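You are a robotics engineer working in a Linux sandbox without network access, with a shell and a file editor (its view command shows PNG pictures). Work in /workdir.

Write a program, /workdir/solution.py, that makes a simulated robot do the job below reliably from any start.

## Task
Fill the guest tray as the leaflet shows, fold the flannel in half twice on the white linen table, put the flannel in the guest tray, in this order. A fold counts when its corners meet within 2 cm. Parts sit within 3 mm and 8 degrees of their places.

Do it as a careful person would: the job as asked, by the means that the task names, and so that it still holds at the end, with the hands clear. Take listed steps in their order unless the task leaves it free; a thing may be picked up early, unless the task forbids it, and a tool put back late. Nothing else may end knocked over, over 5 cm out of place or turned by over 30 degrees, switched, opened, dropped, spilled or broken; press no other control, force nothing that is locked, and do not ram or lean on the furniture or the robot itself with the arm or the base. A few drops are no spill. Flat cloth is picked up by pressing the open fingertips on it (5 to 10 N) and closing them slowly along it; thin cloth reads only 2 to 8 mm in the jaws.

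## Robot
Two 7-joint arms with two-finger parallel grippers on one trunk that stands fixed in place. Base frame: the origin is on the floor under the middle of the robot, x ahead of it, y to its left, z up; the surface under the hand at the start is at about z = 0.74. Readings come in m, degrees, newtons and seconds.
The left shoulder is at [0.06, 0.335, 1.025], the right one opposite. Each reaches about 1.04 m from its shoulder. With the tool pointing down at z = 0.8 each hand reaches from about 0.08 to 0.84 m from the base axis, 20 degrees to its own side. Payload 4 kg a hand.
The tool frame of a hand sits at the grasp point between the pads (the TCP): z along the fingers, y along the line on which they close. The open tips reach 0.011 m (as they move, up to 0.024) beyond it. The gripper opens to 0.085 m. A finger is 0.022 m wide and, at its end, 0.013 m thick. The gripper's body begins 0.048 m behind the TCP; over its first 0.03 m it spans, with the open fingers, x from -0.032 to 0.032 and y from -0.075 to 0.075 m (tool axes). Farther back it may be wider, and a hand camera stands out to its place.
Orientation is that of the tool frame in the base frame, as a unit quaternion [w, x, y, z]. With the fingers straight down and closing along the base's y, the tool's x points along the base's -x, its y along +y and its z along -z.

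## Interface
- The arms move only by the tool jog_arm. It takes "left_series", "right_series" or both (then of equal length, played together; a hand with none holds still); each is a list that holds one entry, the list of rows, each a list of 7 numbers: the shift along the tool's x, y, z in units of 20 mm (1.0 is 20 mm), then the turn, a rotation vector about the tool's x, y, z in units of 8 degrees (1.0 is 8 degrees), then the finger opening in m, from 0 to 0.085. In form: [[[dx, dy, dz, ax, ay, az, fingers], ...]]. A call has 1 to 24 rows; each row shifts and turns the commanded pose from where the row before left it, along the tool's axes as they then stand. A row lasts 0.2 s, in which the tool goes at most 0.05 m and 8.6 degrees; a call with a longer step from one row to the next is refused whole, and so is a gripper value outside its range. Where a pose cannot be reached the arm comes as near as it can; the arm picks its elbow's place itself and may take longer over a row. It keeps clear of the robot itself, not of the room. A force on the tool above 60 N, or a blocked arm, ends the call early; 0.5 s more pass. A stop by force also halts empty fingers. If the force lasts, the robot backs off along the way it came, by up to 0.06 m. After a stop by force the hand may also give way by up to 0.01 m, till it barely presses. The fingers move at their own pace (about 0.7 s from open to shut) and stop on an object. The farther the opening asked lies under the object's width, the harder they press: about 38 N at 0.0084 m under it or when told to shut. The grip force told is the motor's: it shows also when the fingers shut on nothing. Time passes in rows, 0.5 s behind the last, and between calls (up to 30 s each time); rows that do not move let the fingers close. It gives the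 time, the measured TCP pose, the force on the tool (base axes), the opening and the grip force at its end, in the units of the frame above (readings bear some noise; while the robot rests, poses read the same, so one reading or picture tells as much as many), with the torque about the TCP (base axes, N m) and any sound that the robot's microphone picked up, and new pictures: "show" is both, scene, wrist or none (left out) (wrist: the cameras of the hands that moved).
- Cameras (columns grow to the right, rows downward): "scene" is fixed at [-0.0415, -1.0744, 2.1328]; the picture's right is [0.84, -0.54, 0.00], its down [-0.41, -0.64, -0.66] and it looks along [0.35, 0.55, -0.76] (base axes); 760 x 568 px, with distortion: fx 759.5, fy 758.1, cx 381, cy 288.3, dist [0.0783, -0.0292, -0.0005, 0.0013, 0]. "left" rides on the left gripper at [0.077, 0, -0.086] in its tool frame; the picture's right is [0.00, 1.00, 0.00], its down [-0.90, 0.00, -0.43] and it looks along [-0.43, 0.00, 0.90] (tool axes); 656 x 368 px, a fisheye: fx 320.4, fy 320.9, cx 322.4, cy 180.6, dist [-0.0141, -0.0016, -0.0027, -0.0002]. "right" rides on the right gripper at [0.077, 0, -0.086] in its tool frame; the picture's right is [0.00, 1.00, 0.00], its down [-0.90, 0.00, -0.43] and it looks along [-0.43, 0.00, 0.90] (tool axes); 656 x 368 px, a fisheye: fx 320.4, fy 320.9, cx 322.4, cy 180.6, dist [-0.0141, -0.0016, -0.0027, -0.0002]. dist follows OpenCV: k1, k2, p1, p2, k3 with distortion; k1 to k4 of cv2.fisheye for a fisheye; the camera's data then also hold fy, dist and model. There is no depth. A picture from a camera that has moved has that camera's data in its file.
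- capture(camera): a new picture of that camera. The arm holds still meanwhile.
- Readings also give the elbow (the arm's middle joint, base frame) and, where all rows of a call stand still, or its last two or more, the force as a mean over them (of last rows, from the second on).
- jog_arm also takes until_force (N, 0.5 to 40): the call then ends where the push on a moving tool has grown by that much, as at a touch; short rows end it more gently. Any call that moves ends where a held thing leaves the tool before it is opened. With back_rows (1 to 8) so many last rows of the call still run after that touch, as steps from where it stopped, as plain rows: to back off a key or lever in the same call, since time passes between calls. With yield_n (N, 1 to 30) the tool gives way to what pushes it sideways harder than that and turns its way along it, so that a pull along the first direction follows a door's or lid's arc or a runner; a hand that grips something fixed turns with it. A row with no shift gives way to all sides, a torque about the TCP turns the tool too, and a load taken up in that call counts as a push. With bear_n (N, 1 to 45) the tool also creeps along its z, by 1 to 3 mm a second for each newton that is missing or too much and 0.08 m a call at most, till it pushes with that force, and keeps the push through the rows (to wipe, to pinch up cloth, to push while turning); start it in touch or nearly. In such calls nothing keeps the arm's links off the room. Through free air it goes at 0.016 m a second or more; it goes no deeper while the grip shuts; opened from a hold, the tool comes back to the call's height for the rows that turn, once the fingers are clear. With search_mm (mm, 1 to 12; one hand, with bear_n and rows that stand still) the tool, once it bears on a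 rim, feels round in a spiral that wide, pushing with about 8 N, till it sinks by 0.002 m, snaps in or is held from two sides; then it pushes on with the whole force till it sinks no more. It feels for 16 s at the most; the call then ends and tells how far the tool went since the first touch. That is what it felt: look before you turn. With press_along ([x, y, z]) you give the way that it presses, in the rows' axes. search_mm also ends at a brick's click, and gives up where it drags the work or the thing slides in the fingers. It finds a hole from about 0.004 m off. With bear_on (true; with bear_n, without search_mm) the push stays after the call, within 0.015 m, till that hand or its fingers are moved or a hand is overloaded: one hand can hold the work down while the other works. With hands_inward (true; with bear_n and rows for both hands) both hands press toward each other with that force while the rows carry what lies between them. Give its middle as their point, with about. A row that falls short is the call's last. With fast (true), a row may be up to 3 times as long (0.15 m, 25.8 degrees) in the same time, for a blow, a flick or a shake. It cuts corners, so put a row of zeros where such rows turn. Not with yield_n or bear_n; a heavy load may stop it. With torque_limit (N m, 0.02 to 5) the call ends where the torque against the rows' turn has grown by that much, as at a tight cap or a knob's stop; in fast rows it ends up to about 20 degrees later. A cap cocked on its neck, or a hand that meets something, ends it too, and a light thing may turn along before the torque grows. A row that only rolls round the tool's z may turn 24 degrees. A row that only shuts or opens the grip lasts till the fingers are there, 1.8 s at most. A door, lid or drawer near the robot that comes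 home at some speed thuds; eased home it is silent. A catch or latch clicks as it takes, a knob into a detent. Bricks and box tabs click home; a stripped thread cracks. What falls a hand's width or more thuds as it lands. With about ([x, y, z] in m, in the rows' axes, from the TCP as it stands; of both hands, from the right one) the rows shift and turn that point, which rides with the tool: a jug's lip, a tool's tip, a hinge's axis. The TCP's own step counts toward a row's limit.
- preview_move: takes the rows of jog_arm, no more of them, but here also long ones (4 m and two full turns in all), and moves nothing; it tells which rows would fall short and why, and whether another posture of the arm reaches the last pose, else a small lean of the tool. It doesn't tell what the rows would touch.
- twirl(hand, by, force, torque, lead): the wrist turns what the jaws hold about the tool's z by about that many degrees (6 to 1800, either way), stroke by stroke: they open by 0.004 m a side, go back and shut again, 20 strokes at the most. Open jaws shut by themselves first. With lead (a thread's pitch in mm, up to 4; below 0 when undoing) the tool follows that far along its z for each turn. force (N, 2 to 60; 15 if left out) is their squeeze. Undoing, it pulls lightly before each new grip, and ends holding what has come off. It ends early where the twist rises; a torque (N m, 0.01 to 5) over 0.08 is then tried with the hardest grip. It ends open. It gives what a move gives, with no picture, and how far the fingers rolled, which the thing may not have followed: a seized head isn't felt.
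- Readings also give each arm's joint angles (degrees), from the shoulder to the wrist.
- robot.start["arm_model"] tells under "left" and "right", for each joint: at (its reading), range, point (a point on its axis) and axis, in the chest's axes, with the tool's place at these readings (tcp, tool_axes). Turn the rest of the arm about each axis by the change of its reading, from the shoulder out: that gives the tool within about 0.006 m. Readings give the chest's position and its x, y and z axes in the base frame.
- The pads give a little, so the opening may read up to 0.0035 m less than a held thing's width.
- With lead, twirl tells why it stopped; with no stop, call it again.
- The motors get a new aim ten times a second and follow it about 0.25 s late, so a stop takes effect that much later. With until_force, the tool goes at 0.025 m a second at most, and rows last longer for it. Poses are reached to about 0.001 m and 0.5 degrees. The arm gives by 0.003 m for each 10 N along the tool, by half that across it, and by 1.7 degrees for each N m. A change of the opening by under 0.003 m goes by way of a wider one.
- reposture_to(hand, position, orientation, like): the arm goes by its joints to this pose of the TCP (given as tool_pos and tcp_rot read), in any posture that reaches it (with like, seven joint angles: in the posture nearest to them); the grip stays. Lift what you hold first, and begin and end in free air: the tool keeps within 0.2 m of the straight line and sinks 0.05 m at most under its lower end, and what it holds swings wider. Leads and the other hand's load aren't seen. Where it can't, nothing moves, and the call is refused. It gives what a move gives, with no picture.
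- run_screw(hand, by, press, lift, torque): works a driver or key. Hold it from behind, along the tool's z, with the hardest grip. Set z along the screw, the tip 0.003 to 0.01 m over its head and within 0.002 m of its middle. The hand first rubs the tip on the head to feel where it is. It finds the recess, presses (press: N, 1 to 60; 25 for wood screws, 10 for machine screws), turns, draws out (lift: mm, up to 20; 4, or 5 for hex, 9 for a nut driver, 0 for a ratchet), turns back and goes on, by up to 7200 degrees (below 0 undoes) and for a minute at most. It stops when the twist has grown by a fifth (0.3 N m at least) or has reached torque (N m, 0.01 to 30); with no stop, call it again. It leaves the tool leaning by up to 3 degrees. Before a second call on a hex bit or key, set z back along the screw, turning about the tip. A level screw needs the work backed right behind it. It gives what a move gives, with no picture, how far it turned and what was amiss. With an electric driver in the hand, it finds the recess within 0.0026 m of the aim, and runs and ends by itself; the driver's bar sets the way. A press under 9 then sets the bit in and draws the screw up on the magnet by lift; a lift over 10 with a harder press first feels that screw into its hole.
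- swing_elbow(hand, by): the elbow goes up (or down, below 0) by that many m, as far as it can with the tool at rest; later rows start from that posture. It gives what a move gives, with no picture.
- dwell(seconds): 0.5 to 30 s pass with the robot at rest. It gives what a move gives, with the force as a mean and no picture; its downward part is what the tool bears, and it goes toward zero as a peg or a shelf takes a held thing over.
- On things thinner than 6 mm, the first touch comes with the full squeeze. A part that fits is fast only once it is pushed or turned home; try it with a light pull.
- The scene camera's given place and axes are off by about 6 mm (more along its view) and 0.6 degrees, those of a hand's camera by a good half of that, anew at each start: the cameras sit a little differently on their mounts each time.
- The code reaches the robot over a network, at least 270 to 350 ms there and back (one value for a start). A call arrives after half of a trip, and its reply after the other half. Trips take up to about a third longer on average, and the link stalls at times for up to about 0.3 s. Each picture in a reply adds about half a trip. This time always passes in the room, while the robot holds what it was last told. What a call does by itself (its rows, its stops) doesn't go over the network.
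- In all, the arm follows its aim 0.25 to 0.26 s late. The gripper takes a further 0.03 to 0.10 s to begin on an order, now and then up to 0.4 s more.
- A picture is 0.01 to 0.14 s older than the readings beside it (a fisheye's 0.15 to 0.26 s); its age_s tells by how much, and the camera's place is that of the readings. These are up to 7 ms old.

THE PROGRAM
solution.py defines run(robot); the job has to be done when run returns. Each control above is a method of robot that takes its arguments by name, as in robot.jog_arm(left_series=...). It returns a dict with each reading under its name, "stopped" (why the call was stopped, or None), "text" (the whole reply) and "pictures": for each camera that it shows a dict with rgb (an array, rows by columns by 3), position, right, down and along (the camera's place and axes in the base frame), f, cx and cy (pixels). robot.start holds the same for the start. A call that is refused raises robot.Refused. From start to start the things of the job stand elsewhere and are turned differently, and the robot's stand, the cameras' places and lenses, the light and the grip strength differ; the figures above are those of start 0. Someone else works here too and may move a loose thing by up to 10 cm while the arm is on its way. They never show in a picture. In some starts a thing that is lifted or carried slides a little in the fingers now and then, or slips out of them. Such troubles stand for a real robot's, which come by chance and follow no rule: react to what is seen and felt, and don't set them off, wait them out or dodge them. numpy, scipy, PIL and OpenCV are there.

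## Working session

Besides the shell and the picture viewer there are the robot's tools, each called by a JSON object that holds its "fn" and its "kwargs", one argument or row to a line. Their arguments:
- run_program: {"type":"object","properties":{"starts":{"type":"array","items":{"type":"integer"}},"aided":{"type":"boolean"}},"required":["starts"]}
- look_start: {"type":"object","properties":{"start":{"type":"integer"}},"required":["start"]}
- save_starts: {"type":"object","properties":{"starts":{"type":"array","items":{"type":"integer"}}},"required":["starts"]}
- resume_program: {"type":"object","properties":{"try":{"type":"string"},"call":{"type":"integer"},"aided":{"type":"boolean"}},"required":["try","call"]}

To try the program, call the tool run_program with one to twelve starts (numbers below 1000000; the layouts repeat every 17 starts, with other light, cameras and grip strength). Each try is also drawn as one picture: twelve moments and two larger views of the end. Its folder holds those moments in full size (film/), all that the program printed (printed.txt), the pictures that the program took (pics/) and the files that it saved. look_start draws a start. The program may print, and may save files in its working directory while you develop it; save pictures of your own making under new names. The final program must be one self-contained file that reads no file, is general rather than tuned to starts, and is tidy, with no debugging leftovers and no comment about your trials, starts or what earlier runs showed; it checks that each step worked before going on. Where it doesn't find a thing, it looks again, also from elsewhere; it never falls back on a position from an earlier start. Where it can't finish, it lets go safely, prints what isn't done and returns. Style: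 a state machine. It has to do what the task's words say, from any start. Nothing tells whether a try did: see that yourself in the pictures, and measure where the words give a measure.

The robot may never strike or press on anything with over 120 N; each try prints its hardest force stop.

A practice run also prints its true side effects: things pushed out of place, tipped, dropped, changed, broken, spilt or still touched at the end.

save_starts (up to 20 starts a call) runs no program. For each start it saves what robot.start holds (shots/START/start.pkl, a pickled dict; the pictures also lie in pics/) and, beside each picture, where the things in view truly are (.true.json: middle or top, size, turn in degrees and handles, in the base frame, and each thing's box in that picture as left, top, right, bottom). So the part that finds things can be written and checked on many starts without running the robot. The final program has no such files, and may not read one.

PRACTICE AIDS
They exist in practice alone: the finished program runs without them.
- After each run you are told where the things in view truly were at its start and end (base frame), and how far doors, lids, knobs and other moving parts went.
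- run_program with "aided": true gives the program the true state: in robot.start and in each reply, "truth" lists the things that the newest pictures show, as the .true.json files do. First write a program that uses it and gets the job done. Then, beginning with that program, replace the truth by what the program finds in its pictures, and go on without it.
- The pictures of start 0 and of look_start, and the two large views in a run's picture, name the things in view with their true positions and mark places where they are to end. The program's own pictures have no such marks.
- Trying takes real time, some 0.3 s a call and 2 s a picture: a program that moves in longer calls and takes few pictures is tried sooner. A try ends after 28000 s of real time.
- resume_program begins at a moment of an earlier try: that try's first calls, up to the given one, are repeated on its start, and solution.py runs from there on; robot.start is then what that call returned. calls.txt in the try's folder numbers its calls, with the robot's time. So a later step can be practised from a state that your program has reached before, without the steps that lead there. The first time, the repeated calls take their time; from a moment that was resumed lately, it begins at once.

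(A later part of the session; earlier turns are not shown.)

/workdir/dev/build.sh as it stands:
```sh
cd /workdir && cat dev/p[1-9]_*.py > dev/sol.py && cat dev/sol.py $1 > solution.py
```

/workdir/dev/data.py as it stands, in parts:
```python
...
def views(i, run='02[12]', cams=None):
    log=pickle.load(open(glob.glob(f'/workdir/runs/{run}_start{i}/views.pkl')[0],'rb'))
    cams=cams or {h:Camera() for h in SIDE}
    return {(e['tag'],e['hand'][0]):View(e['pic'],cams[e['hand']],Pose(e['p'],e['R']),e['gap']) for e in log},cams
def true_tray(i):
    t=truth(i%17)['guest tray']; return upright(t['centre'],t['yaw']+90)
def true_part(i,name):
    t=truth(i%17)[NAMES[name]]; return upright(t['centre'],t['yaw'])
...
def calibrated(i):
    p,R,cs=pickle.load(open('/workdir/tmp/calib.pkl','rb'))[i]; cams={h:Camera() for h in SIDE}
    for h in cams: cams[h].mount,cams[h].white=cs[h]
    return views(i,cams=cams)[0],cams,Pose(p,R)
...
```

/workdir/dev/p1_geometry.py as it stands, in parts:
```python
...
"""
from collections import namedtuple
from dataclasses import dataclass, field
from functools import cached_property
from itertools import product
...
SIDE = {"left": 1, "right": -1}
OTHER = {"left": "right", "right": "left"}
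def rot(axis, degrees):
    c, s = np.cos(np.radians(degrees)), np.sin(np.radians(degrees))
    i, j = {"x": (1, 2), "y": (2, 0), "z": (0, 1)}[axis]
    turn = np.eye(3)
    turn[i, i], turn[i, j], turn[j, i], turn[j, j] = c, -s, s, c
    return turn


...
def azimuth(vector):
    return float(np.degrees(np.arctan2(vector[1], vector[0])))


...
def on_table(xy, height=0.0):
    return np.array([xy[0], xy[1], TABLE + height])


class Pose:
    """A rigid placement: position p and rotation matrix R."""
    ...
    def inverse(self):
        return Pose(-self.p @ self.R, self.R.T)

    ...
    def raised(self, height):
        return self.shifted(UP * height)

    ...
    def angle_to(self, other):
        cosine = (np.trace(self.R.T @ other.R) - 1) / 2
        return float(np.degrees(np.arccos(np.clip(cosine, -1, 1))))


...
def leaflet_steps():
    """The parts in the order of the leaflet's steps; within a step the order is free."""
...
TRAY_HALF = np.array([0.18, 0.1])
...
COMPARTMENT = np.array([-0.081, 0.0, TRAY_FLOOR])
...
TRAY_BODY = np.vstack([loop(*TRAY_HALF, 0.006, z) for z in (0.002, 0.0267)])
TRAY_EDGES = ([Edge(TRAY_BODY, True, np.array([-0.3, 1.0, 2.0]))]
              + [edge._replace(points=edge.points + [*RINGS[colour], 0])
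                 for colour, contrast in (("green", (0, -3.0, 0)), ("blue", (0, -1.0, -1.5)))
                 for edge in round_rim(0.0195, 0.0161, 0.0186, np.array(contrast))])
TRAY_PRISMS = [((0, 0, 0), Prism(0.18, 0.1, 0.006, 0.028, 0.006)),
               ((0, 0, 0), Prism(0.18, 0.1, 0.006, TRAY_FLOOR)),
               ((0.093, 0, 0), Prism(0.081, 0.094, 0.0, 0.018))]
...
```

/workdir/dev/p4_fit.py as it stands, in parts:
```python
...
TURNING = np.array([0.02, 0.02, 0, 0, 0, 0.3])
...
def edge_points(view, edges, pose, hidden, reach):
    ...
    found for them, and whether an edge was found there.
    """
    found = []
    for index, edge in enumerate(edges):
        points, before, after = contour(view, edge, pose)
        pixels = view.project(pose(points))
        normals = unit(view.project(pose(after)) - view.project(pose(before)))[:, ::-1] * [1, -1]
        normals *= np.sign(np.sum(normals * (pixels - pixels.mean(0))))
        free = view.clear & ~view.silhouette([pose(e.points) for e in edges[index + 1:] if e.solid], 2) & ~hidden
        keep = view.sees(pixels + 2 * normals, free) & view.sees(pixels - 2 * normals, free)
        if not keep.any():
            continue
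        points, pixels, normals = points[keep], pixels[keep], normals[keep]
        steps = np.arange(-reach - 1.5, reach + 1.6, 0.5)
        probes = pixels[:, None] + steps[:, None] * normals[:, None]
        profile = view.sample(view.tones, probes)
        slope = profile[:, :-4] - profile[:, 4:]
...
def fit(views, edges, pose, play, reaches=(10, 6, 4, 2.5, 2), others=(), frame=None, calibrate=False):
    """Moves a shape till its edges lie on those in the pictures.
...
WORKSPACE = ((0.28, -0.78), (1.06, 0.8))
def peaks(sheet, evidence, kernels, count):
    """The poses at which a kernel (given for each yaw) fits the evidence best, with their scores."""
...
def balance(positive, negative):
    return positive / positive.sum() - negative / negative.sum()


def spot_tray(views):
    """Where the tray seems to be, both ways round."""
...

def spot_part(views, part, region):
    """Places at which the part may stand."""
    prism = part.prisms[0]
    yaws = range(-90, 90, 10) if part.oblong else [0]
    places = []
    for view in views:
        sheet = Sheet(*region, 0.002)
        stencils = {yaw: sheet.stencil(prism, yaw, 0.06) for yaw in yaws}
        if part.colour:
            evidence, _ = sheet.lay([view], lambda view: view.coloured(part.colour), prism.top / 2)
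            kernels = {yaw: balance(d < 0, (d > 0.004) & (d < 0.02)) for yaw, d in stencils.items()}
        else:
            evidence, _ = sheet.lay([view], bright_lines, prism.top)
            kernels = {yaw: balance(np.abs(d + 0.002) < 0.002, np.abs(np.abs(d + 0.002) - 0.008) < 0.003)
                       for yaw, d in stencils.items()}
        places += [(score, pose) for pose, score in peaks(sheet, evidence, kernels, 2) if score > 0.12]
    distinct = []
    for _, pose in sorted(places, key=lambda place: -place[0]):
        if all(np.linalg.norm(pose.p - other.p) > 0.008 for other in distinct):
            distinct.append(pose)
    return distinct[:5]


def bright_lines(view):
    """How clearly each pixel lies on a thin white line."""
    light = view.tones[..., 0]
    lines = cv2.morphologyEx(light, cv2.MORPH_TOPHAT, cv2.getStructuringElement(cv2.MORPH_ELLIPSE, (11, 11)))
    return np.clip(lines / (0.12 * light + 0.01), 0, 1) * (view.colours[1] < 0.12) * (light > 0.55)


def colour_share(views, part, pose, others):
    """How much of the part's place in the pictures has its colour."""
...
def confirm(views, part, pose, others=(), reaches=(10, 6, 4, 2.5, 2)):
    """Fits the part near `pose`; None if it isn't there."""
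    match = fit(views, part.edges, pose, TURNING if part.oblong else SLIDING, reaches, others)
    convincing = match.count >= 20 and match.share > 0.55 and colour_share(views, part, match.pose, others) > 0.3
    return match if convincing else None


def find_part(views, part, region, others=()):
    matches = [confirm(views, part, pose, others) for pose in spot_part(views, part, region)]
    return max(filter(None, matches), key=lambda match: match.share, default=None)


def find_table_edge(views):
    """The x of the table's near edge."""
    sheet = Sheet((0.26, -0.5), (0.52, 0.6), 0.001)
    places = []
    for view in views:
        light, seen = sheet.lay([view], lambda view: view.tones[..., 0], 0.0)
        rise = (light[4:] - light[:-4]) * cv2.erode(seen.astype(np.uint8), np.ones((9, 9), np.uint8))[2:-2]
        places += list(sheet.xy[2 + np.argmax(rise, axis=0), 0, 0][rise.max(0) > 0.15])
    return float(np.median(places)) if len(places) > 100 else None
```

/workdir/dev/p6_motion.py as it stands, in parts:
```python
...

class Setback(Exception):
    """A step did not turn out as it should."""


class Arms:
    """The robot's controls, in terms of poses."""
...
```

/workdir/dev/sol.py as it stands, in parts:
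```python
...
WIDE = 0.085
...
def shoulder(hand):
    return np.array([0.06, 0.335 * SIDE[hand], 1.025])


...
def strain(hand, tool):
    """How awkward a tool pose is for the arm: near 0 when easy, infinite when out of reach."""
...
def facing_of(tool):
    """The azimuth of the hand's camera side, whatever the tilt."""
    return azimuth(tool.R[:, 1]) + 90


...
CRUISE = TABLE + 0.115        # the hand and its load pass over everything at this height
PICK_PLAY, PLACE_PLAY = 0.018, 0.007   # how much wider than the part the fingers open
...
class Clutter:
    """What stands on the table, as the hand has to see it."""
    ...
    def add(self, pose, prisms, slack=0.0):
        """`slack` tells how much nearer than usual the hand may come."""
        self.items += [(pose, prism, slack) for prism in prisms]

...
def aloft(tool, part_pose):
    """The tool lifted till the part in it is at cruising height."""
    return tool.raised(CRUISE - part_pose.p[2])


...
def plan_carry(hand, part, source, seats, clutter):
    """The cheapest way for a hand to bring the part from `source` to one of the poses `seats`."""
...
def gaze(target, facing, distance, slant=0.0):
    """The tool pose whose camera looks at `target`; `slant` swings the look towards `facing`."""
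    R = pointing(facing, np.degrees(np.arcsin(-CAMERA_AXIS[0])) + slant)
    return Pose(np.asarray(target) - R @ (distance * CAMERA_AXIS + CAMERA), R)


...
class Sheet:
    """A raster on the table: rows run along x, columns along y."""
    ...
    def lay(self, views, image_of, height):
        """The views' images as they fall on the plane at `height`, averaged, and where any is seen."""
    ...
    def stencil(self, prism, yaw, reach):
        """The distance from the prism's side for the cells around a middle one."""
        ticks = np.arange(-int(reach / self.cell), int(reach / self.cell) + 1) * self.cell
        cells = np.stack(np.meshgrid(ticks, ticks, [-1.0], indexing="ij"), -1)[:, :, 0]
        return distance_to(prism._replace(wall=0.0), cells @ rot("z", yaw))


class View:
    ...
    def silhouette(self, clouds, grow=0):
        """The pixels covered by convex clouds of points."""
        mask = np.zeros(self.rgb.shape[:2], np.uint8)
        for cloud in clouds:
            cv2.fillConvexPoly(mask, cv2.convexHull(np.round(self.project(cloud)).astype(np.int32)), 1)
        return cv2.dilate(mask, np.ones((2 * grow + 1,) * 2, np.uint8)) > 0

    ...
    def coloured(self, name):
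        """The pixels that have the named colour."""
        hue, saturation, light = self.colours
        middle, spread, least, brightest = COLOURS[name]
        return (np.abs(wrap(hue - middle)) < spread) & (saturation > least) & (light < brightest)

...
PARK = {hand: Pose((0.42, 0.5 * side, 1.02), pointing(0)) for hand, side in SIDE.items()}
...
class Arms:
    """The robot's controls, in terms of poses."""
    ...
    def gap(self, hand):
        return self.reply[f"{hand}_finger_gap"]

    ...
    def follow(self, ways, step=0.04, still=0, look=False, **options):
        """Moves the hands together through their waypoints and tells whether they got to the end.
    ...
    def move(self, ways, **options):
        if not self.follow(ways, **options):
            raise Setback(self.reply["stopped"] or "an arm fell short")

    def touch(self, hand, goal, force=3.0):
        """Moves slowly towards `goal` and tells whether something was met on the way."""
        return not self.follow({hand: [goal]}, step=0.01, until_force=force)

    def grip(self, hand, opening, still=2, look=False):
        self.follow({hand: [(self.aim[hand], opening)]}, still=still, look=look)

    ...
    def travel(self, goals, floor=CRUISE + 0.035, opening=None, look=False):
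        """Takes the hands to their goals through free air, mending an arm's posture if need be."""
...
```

View /workdir/tmp/a.png

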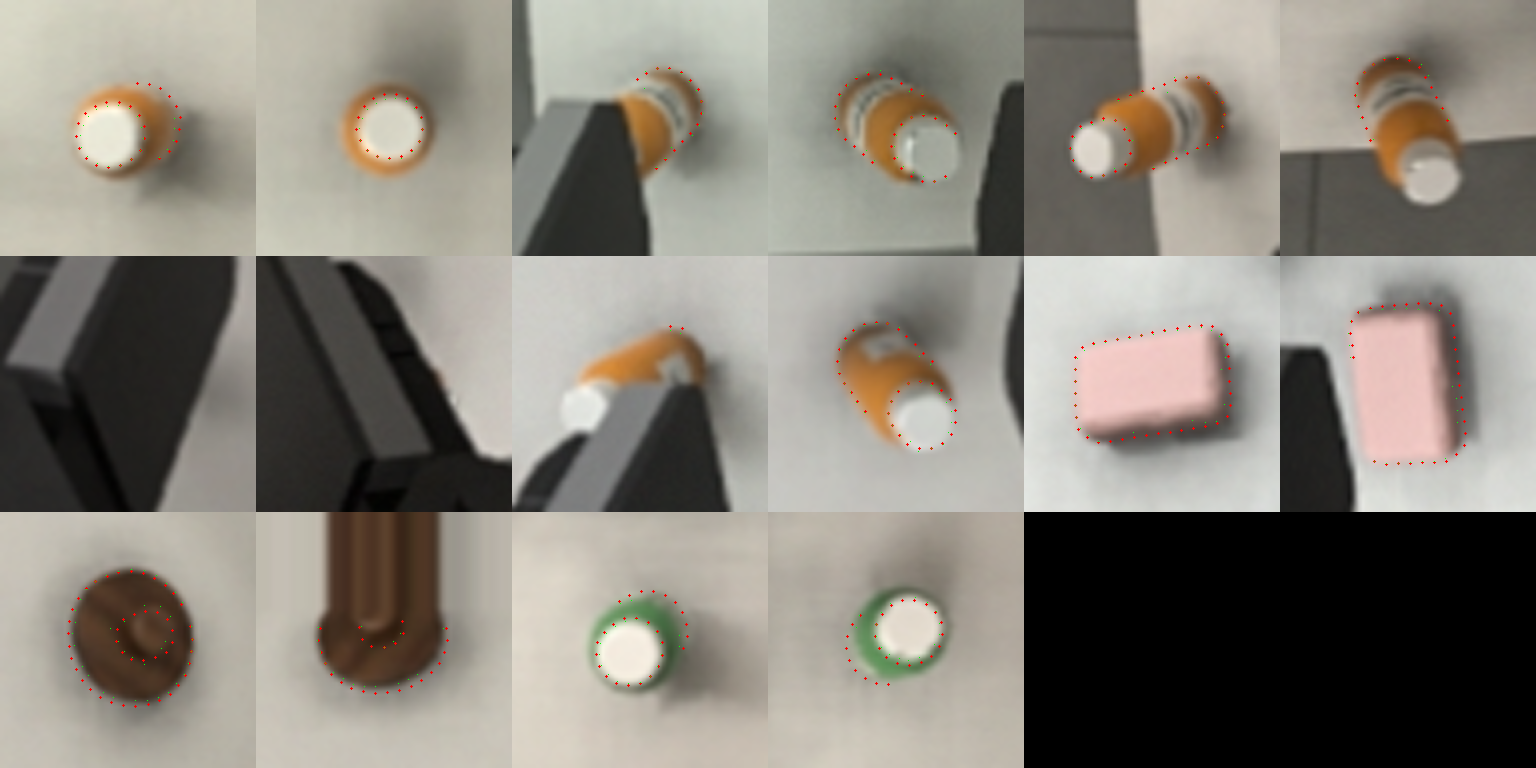

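```bash
cd /workdir; python - <<'EOF'
s=open('dev/p4_fit.py').read()
a=s.index('def spot_part'); b=s.index('def bright_lines')
s=s[:a]+'''def spot_part(views, part, region, others):
    """Places within the region at which the part may stand."""
    prism, sheet = part.prisms[0], Sheet(*region, 0.002)
    stencils = {yaw: sheet.stencil(prism, yaw, 0.06) for yaw in (range(-90, 90, 10) if part.oblong else [0])}
    if part.colour:
        kernels = {yaw: balance(d < 0, (d > 0.012) & (d < 0.025)) for yaw, d in stencils.items()}
    else:
        kernels = {yaw: balance(np.abs(d + 0.002) < 0.002, np.abs(np.abs(d + 0.002) - 0.008) < 0.003)
                   for yaw, d in stencils.items()}
    places = []
    for view in views:
        free = ~view.silhouette(others, 3)
        image = patches(view.coloured(part.colour) & free) if part.colour else bright_lines(view) * free
        evidence, _ = sheet.lay([view], lambda _: image, prism.top / 2 if part.colour else prism.top)
        places += [(score, pose) for pose, score in peaks(sheet, evidence, kernels, 3) if score > 0.15]
    distinct = []
    for _, pose in sorted(places, key=lambda place: -place[0]):
        if all(np.linalg.norm(pose.p - other.p) > 0.008 for other in distinct):
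            distinct.append(pose)
    return distinct[:8]


def patches(mask):
    """The mask without specks, and with the gaps and holes in its patches filled."""
    mask = cv2.morphologyEx(mask.astype(np.uint8), cv2.MORPH_OPEN, np.ones((2, 2), np.uint8))
    mask = cv2.morphologyEx(mask, cv2.MORPH_CLOSE, np.ones((11, 11), np.uint8))
    for outline in cv2.findContours(mask, cv2.RETR_EXTERNAL, cv2.CHAIN_APPROX_SIMPLE)[0]:
        cv2.fillConvexPoly(mask, cv2.convexHull(outline), 1)
    return mask


'''+s[b:]
a=s.index('def find_part'); b=s.index('def find_table_edge')
s=s[:a]+s[b:]
s=s.replace("if e.solid], 2) & ~hidden","if e.solid]) & ~hidden")
s=s.replace("colour_share(views, part, match.pose, others) > 0.3","colour_share(views, part, match.pose, others) > 0.25")
open('dev/p4_fit.py','w').write(s)
EOF
cat > dev/p5_scene.py <<'EOF'


# ---------------------------------------------------------------------------
# What is known of the table
# ---------------------------------------------------------------------------

class Setback(Exception):
    """A step did not turn out as it should."""


class Scene:
    """The places of the table's edge, the tray, the parts and the flannel, kept up to date from views."""

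    def __init__(self):
        self.edge = None
        self.tray = None
        self.flannel = None
        self.steps = leaflet_steps()
        self.parts = {part.name: part for step in self.steps for part in step}
        self.seated = set()

    def seats(self, part):
        return [self.tray * Pose(part.seat, rot("z", yaw)) for yaw in ((90, -90) if part.oblong else (0,))]

    def over_tray(self, point):
        return bool(np.all(np.abs(self.tray.inverse()(point)[:2]) < TRAY_HALF))

    def clouds(self, views=None, behind=None):
        """The parts' bodies; with `behind`, only those that may hide that part in the views."""
        def in_front(part):
            middle, other = (p.pose((0, 0, p.height / 2)) for p in (part, behind))
            return any(np.linalg.norm(middle - view.pose.p) < np.linalg.norm(other - view.pose.p) for view in views)

        return [part.pose(cloud) for part in self.parts.values() if part.pose and part is not behind
                and (behind is None or in_front(part)) for cloud in part.bodies]

    def clutter(self, moving=None):
        clutter = Clutter(self.edge)
        for offset, prism in TRAY_PRISMS:
            clutter.add(self.tray * Pose(offset), [prism], 0.002 if prism.wall else 0.008)
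        for part in self.parts.values():
            if part.pose and part is not moving:
                holder = moving is not None and np.allclose(part.seat[:2], moving.seat[:2])
                clutter.add(part.pose, part.prisms, 0.008 * (holder and part.name in self.seated))
        return clutter

    def move_tray(self, pose):
        """Notes a new pose of the tray; what is in it has gone along."""
        for part in self.parts.values():
            if self.tray and part.pose and self.over_tray(part.pose.p):
                part.pose = pose * self.tray.inverse() * part.pose
        self.tray = pose

    def find_tray(self, views):
        guesses = spot_tray(views)
        if self.seated and guesses:
            guesses = [min(guesses, key=self.tray.angle_to)]
        matches = [fit(views, TRAY_EDGES, guess, TURNING, (14, 8, 4)) for guess in guesses]
        if not matches:
            raise Setback("the tray is not in sight")
        self.move_tray(max(matches, key=lambda match: match.share).pose)

    def check_tray(self, views, others=()):
        """Fits the tray anew; the others are what may hide it besides the parts."""
        match = fit(views, TRAY_EDGES, self.tray, TURNING, (8, 4, 2.5, 2), self.clouds() + list(others))
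        if match.share < 0.55 or match.count < 60:
            raise Setback("the tray is not where it was")
        self.move_tray(match.pose)

    def check_part(self, views, part):
        """Fits a part anew near its known place and tells whether it is there."""
        match = confirm(views, part, part.pose, self.clouds(views, part))
        part.pose = match.pose if match else part.pose
        return match is not None

    def find_part(self, views, part):
        """Looks for a part all over the table; its pose is None if it isn't seen."""
        part.pose = None
        region = ((self.edge, WORKSPACE[0][1]), (self.edge + 0.66, self.tray.p[1] + 0.1))
        others = self.clouds() + [self.tray(TRAY_BODY)]
        matches = [confirm(views, part, pose) for pose in spot_part(views, part, region, others)]
        best = max(filter(None, matches), key=lambda match: match.share, default=None)
        part.pose = best and best.pose
EOF
python - <<'EOF'
s=open('/workdir/dev/p6_motion.py').read()
s=s.replace('''class Setback(Exception):
    """A step did not turn out as it should."""


''','')
open('/workdir/dev/p6_motion.py','w').write(s)
EOF
sh dev/build.sh; cat > tmp/t6.py <<'EOF'
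import sys; sys.path.insert(0,'dev')
from data import *
for i in range(17):
    t0=time.time(); V,cams,tray=calibrated(i); off=tray.p-true_tray(i).p
    vs=[V[k] for k in (('s1','r'),('s2','r'),('s3','r'),('start','r'))]; out=[]
    S=Scene(); S.edge=find_table_edge(vs); S.tray=tray
    for p in S.parts.values():
        S.find_part(vs,p); T=true_part(i,p.name)
        out.append(p.name[:4]+(' NONE' if p.pose is None else ' %.1f'%np.hypot(*(p.pose.p-T.p-off)[:2]*1e3)))
    print(i,'%.1fs'%(time.time()-t0),' | '.join(out))
EOF
python tmp/t6.py
```

```text
0 6.9s oran 0.9 | gree 1.3 | blue 1.3 | jar 1.3 | lid 1.7 | tumb 0.1 | dish 1.7 | soap 1.8
1 7.3s oran 1.1 | gree 0.9 | blue 1.1 | jar 1.3 | lid 0.4 | tumb 0.3 | dish 1.5 | soap 0.3
2 6.9s oran 1.0 | gree 0.2 | blue 0.3 | jar 0.6 | lid 0.1 | tumb 0.6 | dish 0.9 | soap 0.2
3 6.9s oran 0.9 | gree 1.0 | blue 0.8 | jar 0.6 | lid 0.3 | tumb 0.9 | dish 1.4 | soap 0.8
4 7.5s oran 0.4 | gree 0.2 | blue 0.6 | jar 1.2 | lid 0.3 | tumb 1.8 | dish 1.0 | soap 0.9
5 8.5s oran 0.7 | gree 1.0 | blue 0.3 | jar 0.3 | lid 0.3 | tumb 2.0 | dish 0.7 | soap 0.7
6 8.8s oran 0.4 | gree 0.3 | blue 1.2 | jar 1.0 | lid 1.3 | tumb 0.8 | dish 0.9 | soap 0.6
7 10.5s oran 0.6 | gree 1.8 | blue 1.4 | jar 1.5 | lid 0.6 | tumb 0.5 | dish 1.0 | soap 0.9
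8 8.0s oran 0.6 | gree 0.4 | blue 0.8 | jar 0.8 | lid 2.8 | tumb 0.8 | dish 0.4 | soap 0.5
9 8.8s oran 0.9 | gree 0.9 | blue 0.9 | jar 0.2 | lid 1.1 | tumb 0.4 | dish 0.9 | soap 0.5
10 9.2s oran 0.7 | gree 0.7 | blue 0.6 | jar 0.8 | lid 0.5 | tumb 1.6 | dish 0.6 | soap 1.0
11 8.6s oran 0.4 | gree 0.4 | blue 0.7 | jar 0.5 | lid 0.8 | tumb 1.5 | dish 1.7 | soap 0.7
12 8.1s oran 0.3 | gree 0.6 | blue 0.5 | jar 0.5 | lid 0.8 | tumb 1.5 | dish 1.3 | soap 0.4
13 8.4s oran 0.2 | gree 0.5 | blue 0.3 | jar 0.5 | lid 0.1 | tumb 0.7 | dish 0.6 | soap 0.3
14 8.2s oran 1.0 | gree 1.6 | blue 0.9 | jar 0.6 | lid 1.2 | tumb 0.6 | dish 1.2 | soap 1.1
15 9.3s oran 1.0 | gree 0.5 | blue 1.1 | jar 1.1 | lid 0.5 | tumb 2.1 | dish 1.6 | soap 0.7
16 10.3s oran 1.0 | gree 0.8 | blue 0.4 | jar 0.4 | lid 0.9 | tumb 1.3 | dish 1.7 | soap 0.5
```

```bash
cd /workdir; cat > dev/p8_job.py <<'EOF'


# ---------------------------------------------------------------------------
# The job
# ---------------------------------------------------------------------------

State = Enum("State", "SURVEY CHOOSE PICK PLACE SEARCH SPREAD FOLD_ONCE FOLD_AGAIN STOW INSPECT DONE")

# Where each hand looks first (place, facing, slant), and where else the right one can look for parts.
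OVERVIEW = [{"right": ((0.62, -0.16), 90, 0), "left": ((0.62, 0.26), -90, 0)},
            {"right": ((0.62, -0.42), 90, -5), "left": ((0.56, 0.15), 0, 0)}]
LOOKOUTS = [((0.52, -0.42), 0, 0), ((0.5, -0.52), -80, 0), ((0.78, -0.35), 0, 15), ((0.58, -0.12), 10, 0)]
HOLD_PLAY = np.array([0.005, 0.0005, 0.005, 0.01, 0.15, 0.01])
SQUEEZE = 0.009               # the fingers are told to close this much more than a part is wide


class Job:
    def __init__(self, robot):
        self.arms, self.scene = Arms(robot), Scene()
        self.part = self.carry = self.hold = None
        self.setbacks = Counter()

    def run(self):
        state = State.SURVEY
        while state is not State.DONE:
            try:
                state = getattr(self, state.name.lower())()
            except Setback as setback:
                state = self.recover(state, setback)

    def recover(self, state, setback):
        print(f"{state.name} {self.part.name if self.part else ''}: {setback}")
        self.setbacks[state] += 1
        if self.setbacks[state] > 3:
            return State.DONE
        for hand in SIDE:
            if self.arms.tool(hand).p[2] < CRUISE + 0.03:
                self.arms.grip(hand, min(WIDE, self.arms.gap(hand) + 0.01))
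                self.arms.follow({hand: [self.arms.aim[hand].raised(0.12)]})
        return State.SEARCH if state is not State.SURVEY else state

    # Looking -----------------------------------------------------------------

    def look_from(self, goals):
        self.arms.travel(goals, opening=WIDE, look=True)
        return [self.arms.view(hand) for hand in goals]

    def overlook(self, outlooks):
        return self.look_from({hand: gaze(on_table(xy), facing, 0.44, slant)
                               for hand, (xy, facing, slant) in outlooks.items()})

    def park(self, hand):
        if np.linalg.norm(self.arms.tool(hand).p - PARK[hand].p) > 0.02:
            self.arms.travel({hand: PARK[hand]})

    def tray_views(self, hand):
        """Close views of the tray from different sides and at different slants."""
        target = self.scene.tray((0.02, 0.0, 0.02))
        radial = azimuth(target - shoulder(hand))
        views = []
        for turn, slant in ((-70, -20), (0, 20), (70, -20)):
            options = {(t, s): gaze(target, radial + (turn + t) * SIDE[hand], 0.28, slant + s)
                       for t in (-20, 0, 20) for s in (0, 10, 20, 30)}
            best = min(options, key=lambda key: strain(hand, options[key]) + abs(key[0]) / 100 + key[1] / 30)
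            views += self.look_from({hand: options[best]})
        return views

    def survey(self):
        arms, scene = self.arms, self.scene
        views = [view for outlooks in OVERVIEW for view in self.overlook(outlooks)]
        scene.find_tray(views)
        views += self.overlook({"right": LOOKOUTS[0]})
        views += self.tray_views("left")
        self.park("left")
        views += self.tray_views("right")
        match = fit(views, TRAY_EDGES, scene.tray, TURNING + [0, 0, 0.002, 0, 0, 0], (20, 14, 8, 5, 3, 2, 2),
                    calibrate=True)
        scene.edge = find_table_edge(views)
        if match.share < 0.7 or scene.edge is None:
            raise Setback("the pictures of the tray do not agree")
        scene.move_tray(match.pose)
        views = [view for view in views if view.camera is arms.cameras["right"]]
        for part in scene.parts.values():
            scene.find_part(views[:4], part)
        return State.CHOOSE if all(part.pose for part in scene.parts.values()) else State.SEARCH

    def search(self):
        """Looks over the table till every part is found again."""
        scene = self.scene
        self.park("left")
        views, loose = [], [part for part in scene.parts.values() if part.name not in scene.seated]
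        for outlook in [outlooks["right"] for outlooks in OVERVIEW] + LOOKOUTS:
            views += self.overlook({"right": outlook})
            for part in loose[:]:
                if not (part.pose and scene.check_part(views, part)) and len(views) > 1:
                    scene.find_part(views, part)
                    if part.pose:
                        loose.remove(part)
                elif part.pose and len(views) > 1:
                    loose.remove(part)
            if not loose:
                return State.CHOOSE
        raise Setback("not found: " + ", ".join(part.name for part in loose))

    # Filling the tray --------------------------------------------------------

    def best_carry(self, part, source, goals, clutter, hands):
        carries = [plan_carry(hand, part, source, goals, clutter) for hand in hands]
        return min(filter(None, carries), key=lambda carry: carry.price, default=None)

    def choose(self):
        """Plans the next part's way to its seat, by a stop in the empty compartment if need be."""
        scene = self.scene
        waiting = next(filter(None, ([p for p in step if p.name not in scene.seated] for step in scene.steps)), None)
        if not waiting:
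            return State.DONE
        self.part = part = max(waiting, key=lambda p: (scene.over_tray(p.pose.p),
                                                       np.linalg.norm(scene.tray(p.seat) - shoulder("right"))))
        clutter, seats = scene.clutter(part), scene.seats(part)
        in_tray = scene.over_tray(part.pose.p)
        self.carry = self.best_carry(part, part.pose, seats, clutter, SIDE if in_tray else ["right"])
        if not in_tray and (self.carry is None or self.carry.price > 3):
            stops = [scene.tray * Pose(COMPARTMENT, rot("z", yaw)) for yaw in ((90, -90) if part.oblong else (0,))]
            first = plan_carry("right", part, part.pose, stops, clutter)
            second = first and self.best_carry(part, first.seat, seats, clutter, SIDE)
            if second and (self.carry is None or max(first.price, second.price) + 1 < self.carry.price):
                self.carry = first
        if self.carry is None:
            raise Setback("no way to take it")
        return State.PICK

    def pick(self):
        arms, scene, part, carry = self.arms, self.scene, self.part, self.carry
        hand, width, planned = carry.hand, carry.grip.width, part.pose
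        self.park(OTHER[hand])
        views = self.look_from({hand: aloft(carry.pick, planned)})
        if not scene.check_part(views, part):
            return State.SEARCH
        if np.linalg.norm(part.pose.p - planned.p) > 0.006 or part.pose.angle_to(planned) > 5:
            return State.CHOOSE
        self.hold = carry.pick.inverse() * planned
        tool = part.pose * self.hold.inverse()
        arms.move({hand: [(aloft(tool, part.pose), min(WIDE, width + PICK_PLAY))]})
        if arms.touch(hand, tool):
            raise Setback("the fingers met something on the way down")
        arms.grip(hand, max(0.0, width - SQUEEZE), look=True)
        if abs(arms.gap(hand) - width + 0.001) > 0.004:
            raise Setback("the fingers did not close on it")
        self.first_sight = self.seen_in_hand(arms.view(hand))
        arms.move({hand: [aloft(tool, part.pose)]})
        part.pose = None
        return State.PLACE

    def seen_in_hand(self, view):
        """Where the picture shows the held part to be, in the tool's frame."""
        match = fit([view], self.part.edges, view.tool * self.hold, HOLD_PLAY, (12, 8, 4, 3), frame=view.tool)
        return view.tool.inverse() * match.pose

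    def place(self):
        arms, scene, part, carry = self.arms, self.scene, self.part, self.carry
        hand = carry.hand
        goal = scene.tray.inverse() * carry.seat
        final = np.allclose(goal.p, part.seat)
        arms.travel({hand: aloft(carry.place, carry.seat)}, look=True)
        view = arms.view(hand)
        scene.check_tray([view], [(view.tool * self.hold)(cloud) for cloud in part.bodies])
        self.seen_in_hand(view)
        seat = scene.tray * goal
        tool = seat.raised(part.drop) * self.hold.inverse()
        arms.move({hand: [aloft(tool, seat)]})
        arms.touch(hand, tool.raised(-0.003 * (not part.drop)), 4.0)
        if arms.tool(hand).p[2] - tool.p[2] > 0.004:
            arms.follow({hand: [arms.aim[hand]]}, still=4, bear_n=8, search_mm=5, press_along=list(-tool.R[2]))
        if arms.tool(hand).p[2] - tool.p[2] > 0.004:
            raise Setback("it does not go in")
        arms.grip(hand, carry.grip.width + PLACE_PLAY)
        part.pose = seat
        arms.move({hand: [arms.aim[hand].raised(0.04)]}, step=0.01)
        arms.move({hand: [(aloft(tool, seat), arms.opening[hand])]})
        arms.grip(hand, WIDE, look=True)
        scene.check_part([arms.view(hand)], part)
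        if final:
            part.pose = seat
            scene.seated.add(part.name)
        return State.CHOOSE


def run(robot):
    Job(robot).run()
EOF
sed -i 's/^from collections import namedtuple/from collections import Counter, namedtuple/; s/^from functools import/from enum import Enum\nfrom functools import/' dev/p1_geometry.py
cat > dev/x_log.py <<'EOF'


# ---- development logging (not part of the final program) ----
import pickle, sys, time, traceback
LOG = open('log.txt', 'w'); REC = []; CUR = {}
def L(*a):
    print('%6.1f' % CUR['job'].arms.reply['t'], *a, file=LOG, flush=True)
def ps(P): return None if P is None else (P.p, P.R)
def mm(v): return '[' + ' '.join('%.1f' % (x * 1e3) for x in v) + ']'
def dg(R): return '[' + ' '.join('%.1f' % x for x in np.degrees(Rotation.from_matrix(R).as_rotvec())) + ']'
_view = Arms.view
def view(self, hand):
    v = _view(self, hand); j = CUR['job']; v.n = len(REC)
    REC.append(dict(hand=hand, pic={k: x for k, x in self.reply['pictures'][hand].items()}, p=v.tool.p, R=v.tool.R, gap=v.opening, t=self.reply['t'],
                    tag=sys._getframe(1).f_code.co_name + '<' + sys._getframe(2).f_code.co_name, state=CUR.get('state'), part=j.part and j.part.name, hold=ps(j.hold), tray=ps(j.scene.tray),
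                    poses={n: ps(p.pose) for n, p in j.scene.parts.items()}, truth=self.reply.get('truth'), call=CUR['calls']))
    L('view', v.n, hand, 'call', CUR['calls']); return v
Arms.view = view
_take = Arms.take
def take(self, reply, hands, aims=None):
    _take(self, reply, hands, aims); CUR['calls'] += 1
    if reply['stopped'] or any(np.linalg.norm(reply[h + '_contact_force']) > 2.5 for h in hands) or 'short' in reply['text']:
        L('  call', CUR['calls'], reply['stopped'], *[(h[0], mm(self.tool(h).p), np.round(reply[h + '_contact_force'], 1).tolist(), round(self.gap(h) * 1e3, 1)) for h in hands])
    TEXT.write('--- %d\n%s\n' % (CUR['calls'], reply['text']))
TEXT = open('texts.txt', 'w'); Arms.take = take
_fit = fit
def fit(views, edges, pose, play, *a, **k):
    m = _fit(views, edges, pose, play, *a, **k); who = sys._getframe(1).f_code.co_name
    if who == 'confirm': who = sys._getframe(2).f_code.co_name
    if who not in ('find_part', '<listcomp>'):
        fr = k.get('frame') or Pose(pose.p)
        d = fr.inverse() * m.pose * pose.inverse() * fr
        name = 'tray' if edges is TRAY_EDGES else next((n for n, p in CUR['job'].scene.parts.items() if p.edges is edges), '?')
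        L('  fit', who, name, [getattr(v, 'n', None) for v in views], 'share %.2f n %d' % (m.share, m.count), 'd', mm(d.p), dg(d.R))
    return m
def traced(name):
    f = getattr(Job, name)
    def g(self, *a):
        CUR['state'] = name; L(name.upper(), 'call', CUR['calls'])
        try: r = f(self, *a)
        except Setback as e:
            L('SETBACK', e); raise
        if name == 'choose' and r is State.PICK:
            c = self.carry; L('  plan', self.part.name, c.hand, 'price %.1f tilt %.0f' % (c.price, 180 - c.pick.lean), 'w', c.grip.width, c.grip.xy, 'facing %.0f>%.0f' % (facing_of(c.pick), facing_of(c.place)), 'from', mm(self.part.pose.p), 'to', mm(c.seat.p))
        return r
    setattr(Job, name, g)
for s in State:
    if hasattr(Job, s.name.lower()): traced(s.name.lower())
def run(robot):
    j = CUR['job'] = Job(robot); CUR['calls'] = 0
    try: globals().get('dev_run', Job.run)(j)
    finally:
        for r in REC: r['pic']['rgb'] = cv2.imencode('.png', np.asarray(r['pic']['rgb']))[1]
        pickle.dump(dict(views=REC, cams={h: (c.mount, c.white) for h, c in j.arms.cameras.items()}, tray=ps(j.scene.tray), edge=j.scene.edge), open('rec.pkl', 'wb'))
EOF
sh dev/build.sh dev/x_log.py; python -c "import solution"
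```

```text
(no output)
```

{"fn": "run_program", "kwargs": {
  "starts": [0,2,4,14],
  "aided": true
}}

```text
start 0: the program ran to its end; ended at 192 s after 46 calls; force stops 0; side effects: none; picture: runs/023_start0/film.png
truly, at the start (base frame, m): guest tray middle [0.603, -0.04, 0.754], turned -71.0 degrees; guest soap dish middle [0.428, -0.256, 0.753], turned -95.0 degrees; guest soap middle [0.385, -0.364, 0.751], turned -47.0 degrees; rinsing tumbler middle [0.707, -0.283, 0.783], turned -47.0 degrees; cotton pad jar middle [0.825, -0.258, 0.763], turned 97.0 degrees; jar lid middle [0.529, -0.511, 0.755], turned -13.0 degrees; small shampoo bottle middle [0.563, -0.401, 0.78], turned -155.0 degrees; small conditioner bottle middle [0.699, -0.464, 0.78], turned 71.0 degrees; small lotion bottle middle [0.456, -0.4, 0.78], turned 4.0 degrees; flannel middle [0.632, 0.219, 0.758]; white linen table top [0.685, 0.05, 0.74], turned 90.0 degrees; guest tray top [0.527, -0.065, 0.746], turned -71.0 degrees; guest tray leaflet middle [0.929, 0.05, 0.873], turned -90.0 degrees
truly, at the end (base frame, m): guest tray middle [0.603, -0.04, 0.754], turned -71.0 degrees; guest soap dish middle [0.428, -0.256, 0.753], turned -95.0 degrees; guest soap middle [0.385, -0.364, 0.751], turned -47.0 degrees; rinsing tumbler middle [0.707, -0.283, 0.783], turned -47.0 degrees; cotton pad jar middle [0.825, -0.258, 0.763], turned 97.0 degrees; jar lid middle [0.529, -0.511, 0.755], turned -13.0 degrees; small shampoo bottle middle [0.734, 0.095, 0.779], turned -144.0 degrees; small conditioner bottle middle [0.699, -0.464, 0.78], turned 71.0 degrees; small lotion bottle middle [0.456, -0.4, 0.78], turned 4.0 degrees; flannel middle [0.632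, 0.219, 0.758]; white linen table top [0.685, 0.05, 0.74], turned 90.0 degrees; guest tray top [0.527, -0.065, 0.746], turned -71.0 degrees
PLACE orange bottle: the tray is not where it was
SEARCH orange bottle: not found: orange bottle
SEARCH orange bottle: not found: orange bottle
SEARCH orange bottle: not found: orange bottle
SEARCH orange bottle: not found: orange bottle

start 2: the program ran to its end; ended at 374 s after 112 calls; force stops 0; side effects: none; picture: runs/023_start2/film.png
truly, at the start (base frame, m): guest tray middle [0.564, -0.002, 0.754], turned 85.0 degrees; guest soap dish middle [0.614, -0.218, 0.753], turned 42.0 degrees; guest soap middle [0.561, -0.343, 0.751], turned 40.0 degrees; rinsing tumbler middle [0.478, -0.193, 0.783], turned -141.0 degrees; cotton pad jar middle [0.439, -0.388, 0.763], turned -78.0 degrees; jar lid middle [0.643, -0.324, 0.755], turned -17.0 degrees; small shampoo bottle middle [0.715, -0.203, 0.78], turned -87.0 degrees; small conditioner bottle middle [0.463, -0.317, 0.78], turned -45.0 degrees; small lotion bottle middle [0.772, -0.249, 0.78], turned -142.0 degrees; flannel middle [0.557, 0.397, 0.754]; white linen table top [0.685, 0.15, 0.74], turned 90.0 degrees; guest tray top [0.645, -0.008, 0.746], turned 85.0 degrees; guest tray leaflet middle [0.892, 0.073, 0.873], turned -90.0 degrees
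truly, at the end (base frame, m): guest tray middle [0.557, -0.003, 0.754], turned 86.0 degrees; guest soap dish middle [0.505, -0.04, 0.759], turned 86.0 degrees; guest soap middle [0.504, -0.039, 0.771], turned 85.0 degrees; rinsing tumbler middle [0.512, 0.054, 0.789], turned -145.0 degrees; cotton pad jar middle [0.429, 0.068, 0.769], turned -80.0 degrees; jar lid middle [0.428, 0.068, 0.799], turned 3.0 degrees; small shampoo bottle middle [0.402, -0.063, 0.786], turned -81.0 degrees; small conditioner bottle middle [0.447, -0.032, 0.786], turned -30.0 degrees; small lotion bottle middle [0.407, 0.005, 0.786], turned -148.0 degrees; flannel middle [0.557, 0.397, 0.754]; white linen table top [0.685, 0.15, 0.74], turned 90.0 degrees; guest tray top [0.638, -0.008, 0.746], turned 86.0 degrees; guest tray leaflet middle [0.892, 0.073, 0.873], turned -90.0 degrees

start 4: the program ran to its end; ended at 485 s after 149 calls; force stops 0; side effects: none; picture: runs/023_start4/film.png
truly, at the start (base frame, m): guest tray middle [0.714, -0.116, 0.754], turned -78.0 degrees; guest soap dish middle [0.639, -0.347, 0.753], turned -90.0 degrees; guest soap middle [0.591, -0.477, 0.751], turned 9.0 degrees; rinsing tumbler middle [0.775, -0.464, 0.783], turned 20.0 degrees; cotton pad jar middle [0.554, -0.359, 0.763], turned 18.0 degrees; jar lid middle [0.79, -0.34, 0.755], turned -149.0 degrees; small shampoo bottle middle [0.48, -0.493, 0.78], turned 140.0 degrees; small conditioner bottle middle [0.686, -0.477, 0.78], turned 81.0 degrees; small lotion bottle middle [0.619, -0.568, 0.78], turned 48.0 degrees; flannel middle [0.611, 0.119, 0.755]; white linen table top [0.785, -0.05, 0.74], turned 90.0 degrees; guest tray top [0.635, -0.133, 0.746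], turned -78.0 degrees
truly, at the end (base frame, m): guest tray middle [0.704, -0.117, 0.754], turned -80.0 degrees; guest soap dish middle [0.746, -0.069, 0.759], turned -80.0 degrees; guest soap middle [0.747, -0.07, 0.771], turned 100.0 degrees; rinsing tumbler middle [0.762, -0.16, 0.789], turned 21.0 degrees; cotton pad jar middle [0.845, -0.154, 0.769], turned 38.0 degrees; jar lid middle [0.845, -0.154, 0.799], turned -149.0 degrees; small shampoo bottle middle [0.839, -0.021, 0.786], turned 141.0 degrees; small conditioner bottle middle [0.803, -0.062, 0.786], turned 90.0 degrees; small lotion bottle middle [0.851, -0.089, 0.786], turned 78.0 degrees; flannel middle [0.611, 0.119, 0.755]; white linen table top [0.785, -0.05, 0.74], turned 90.0 degrees; guest tray top [0.624, -0.132, 0.746], turned -80.0 degrees; guest tray leaflet middle [1.023, -0.041, 0.873], turned -90.0 degrees
PLACE jar: stopped in row 1 (right hand): the held thing left the tool; the commanded pose is now the measured one

start 14: the program ran to its end; ended at 201 s after 47 calls; force stops 0; side effects: none; picture: runs/023_start14/film.png
truly, at the start (base frame, m): guest tray middle [0.588, -0.033, 0.754], turned -90.0 degrees; guest soap dish middle [0.39, -0.198, 0.753], turned -8.0 degrees; guest soap middle [0.428, -0.448, 0.751], turned -154.0 degrees; rinsing tumbler middle [0.63, -0.338, 0.783], turned -85.0 degrees; cotton pad jar middle [0.748, -0.402, 0.763], turned 24.0 degrees; jar lid middle [0.48, -0.204, 0.755], turned -6.0 degrees; small shampoo bottle middle [0.627, -0.259, 0.78], turned 81.0 degrees; small conditioner bottle middle [0.528, -0.364, 0.78], turned 97.0 degrees; small lotion bottle middle [0.412, -0.337, 0.78], turned -82.0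 degrees; flannel middle [0.63, 0.277, 0.755]; white linen table top [0.685, 0.05, 0.74], turned 90.0 degrees; guest tray top [0.507, -0.034, 0.746], turned -90.0 degrees
truly, at the end (base frame, m): guest tray middle [0.588, -0.033, 0.754], turned -90.0 degrees; guest soap dish middle [0.39, -0.198, 0.753], turned -8.0 degrees; guest soap middle [0.428, -0.448, 0.751], turned -154.0 degrees; rinsing tumbler middle [0.63, -0.338, 0.783], turned -85.0 degrees; cotton pad jar middle [0.748, -0.402, 0.763], turned 24.0 degrees; jar lid middle [0.48, -0.204, 0.755], turned -6.0 degrees; small shampoo bottle middle [0.721, 0.171, 0.754], turned 95.0 degrees; small conditioner bottle middle [0.528, -0.364, 0.78], turned 97.0 degrees; small lotion bottle middle [0.412, -0.337, 0.78], turned -82.0 degrees; flannel middle [0.63, 0.278, 0.755]; white linen table top [0.685, 0.05, 0.74], turned 90.0 degrees; guest tray top [0.507, -0.034, 0.746], turned -90.0 degrees
PLACE orange bottle: the tray is not where it was
SEARCH orange bottle: not found: orange bottle
SEARCH orange bottle: not found: orange bottle
SEARCH orange bottle: not found: orange bottle
SEARCH orange bottle: not found: orange bottle
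```

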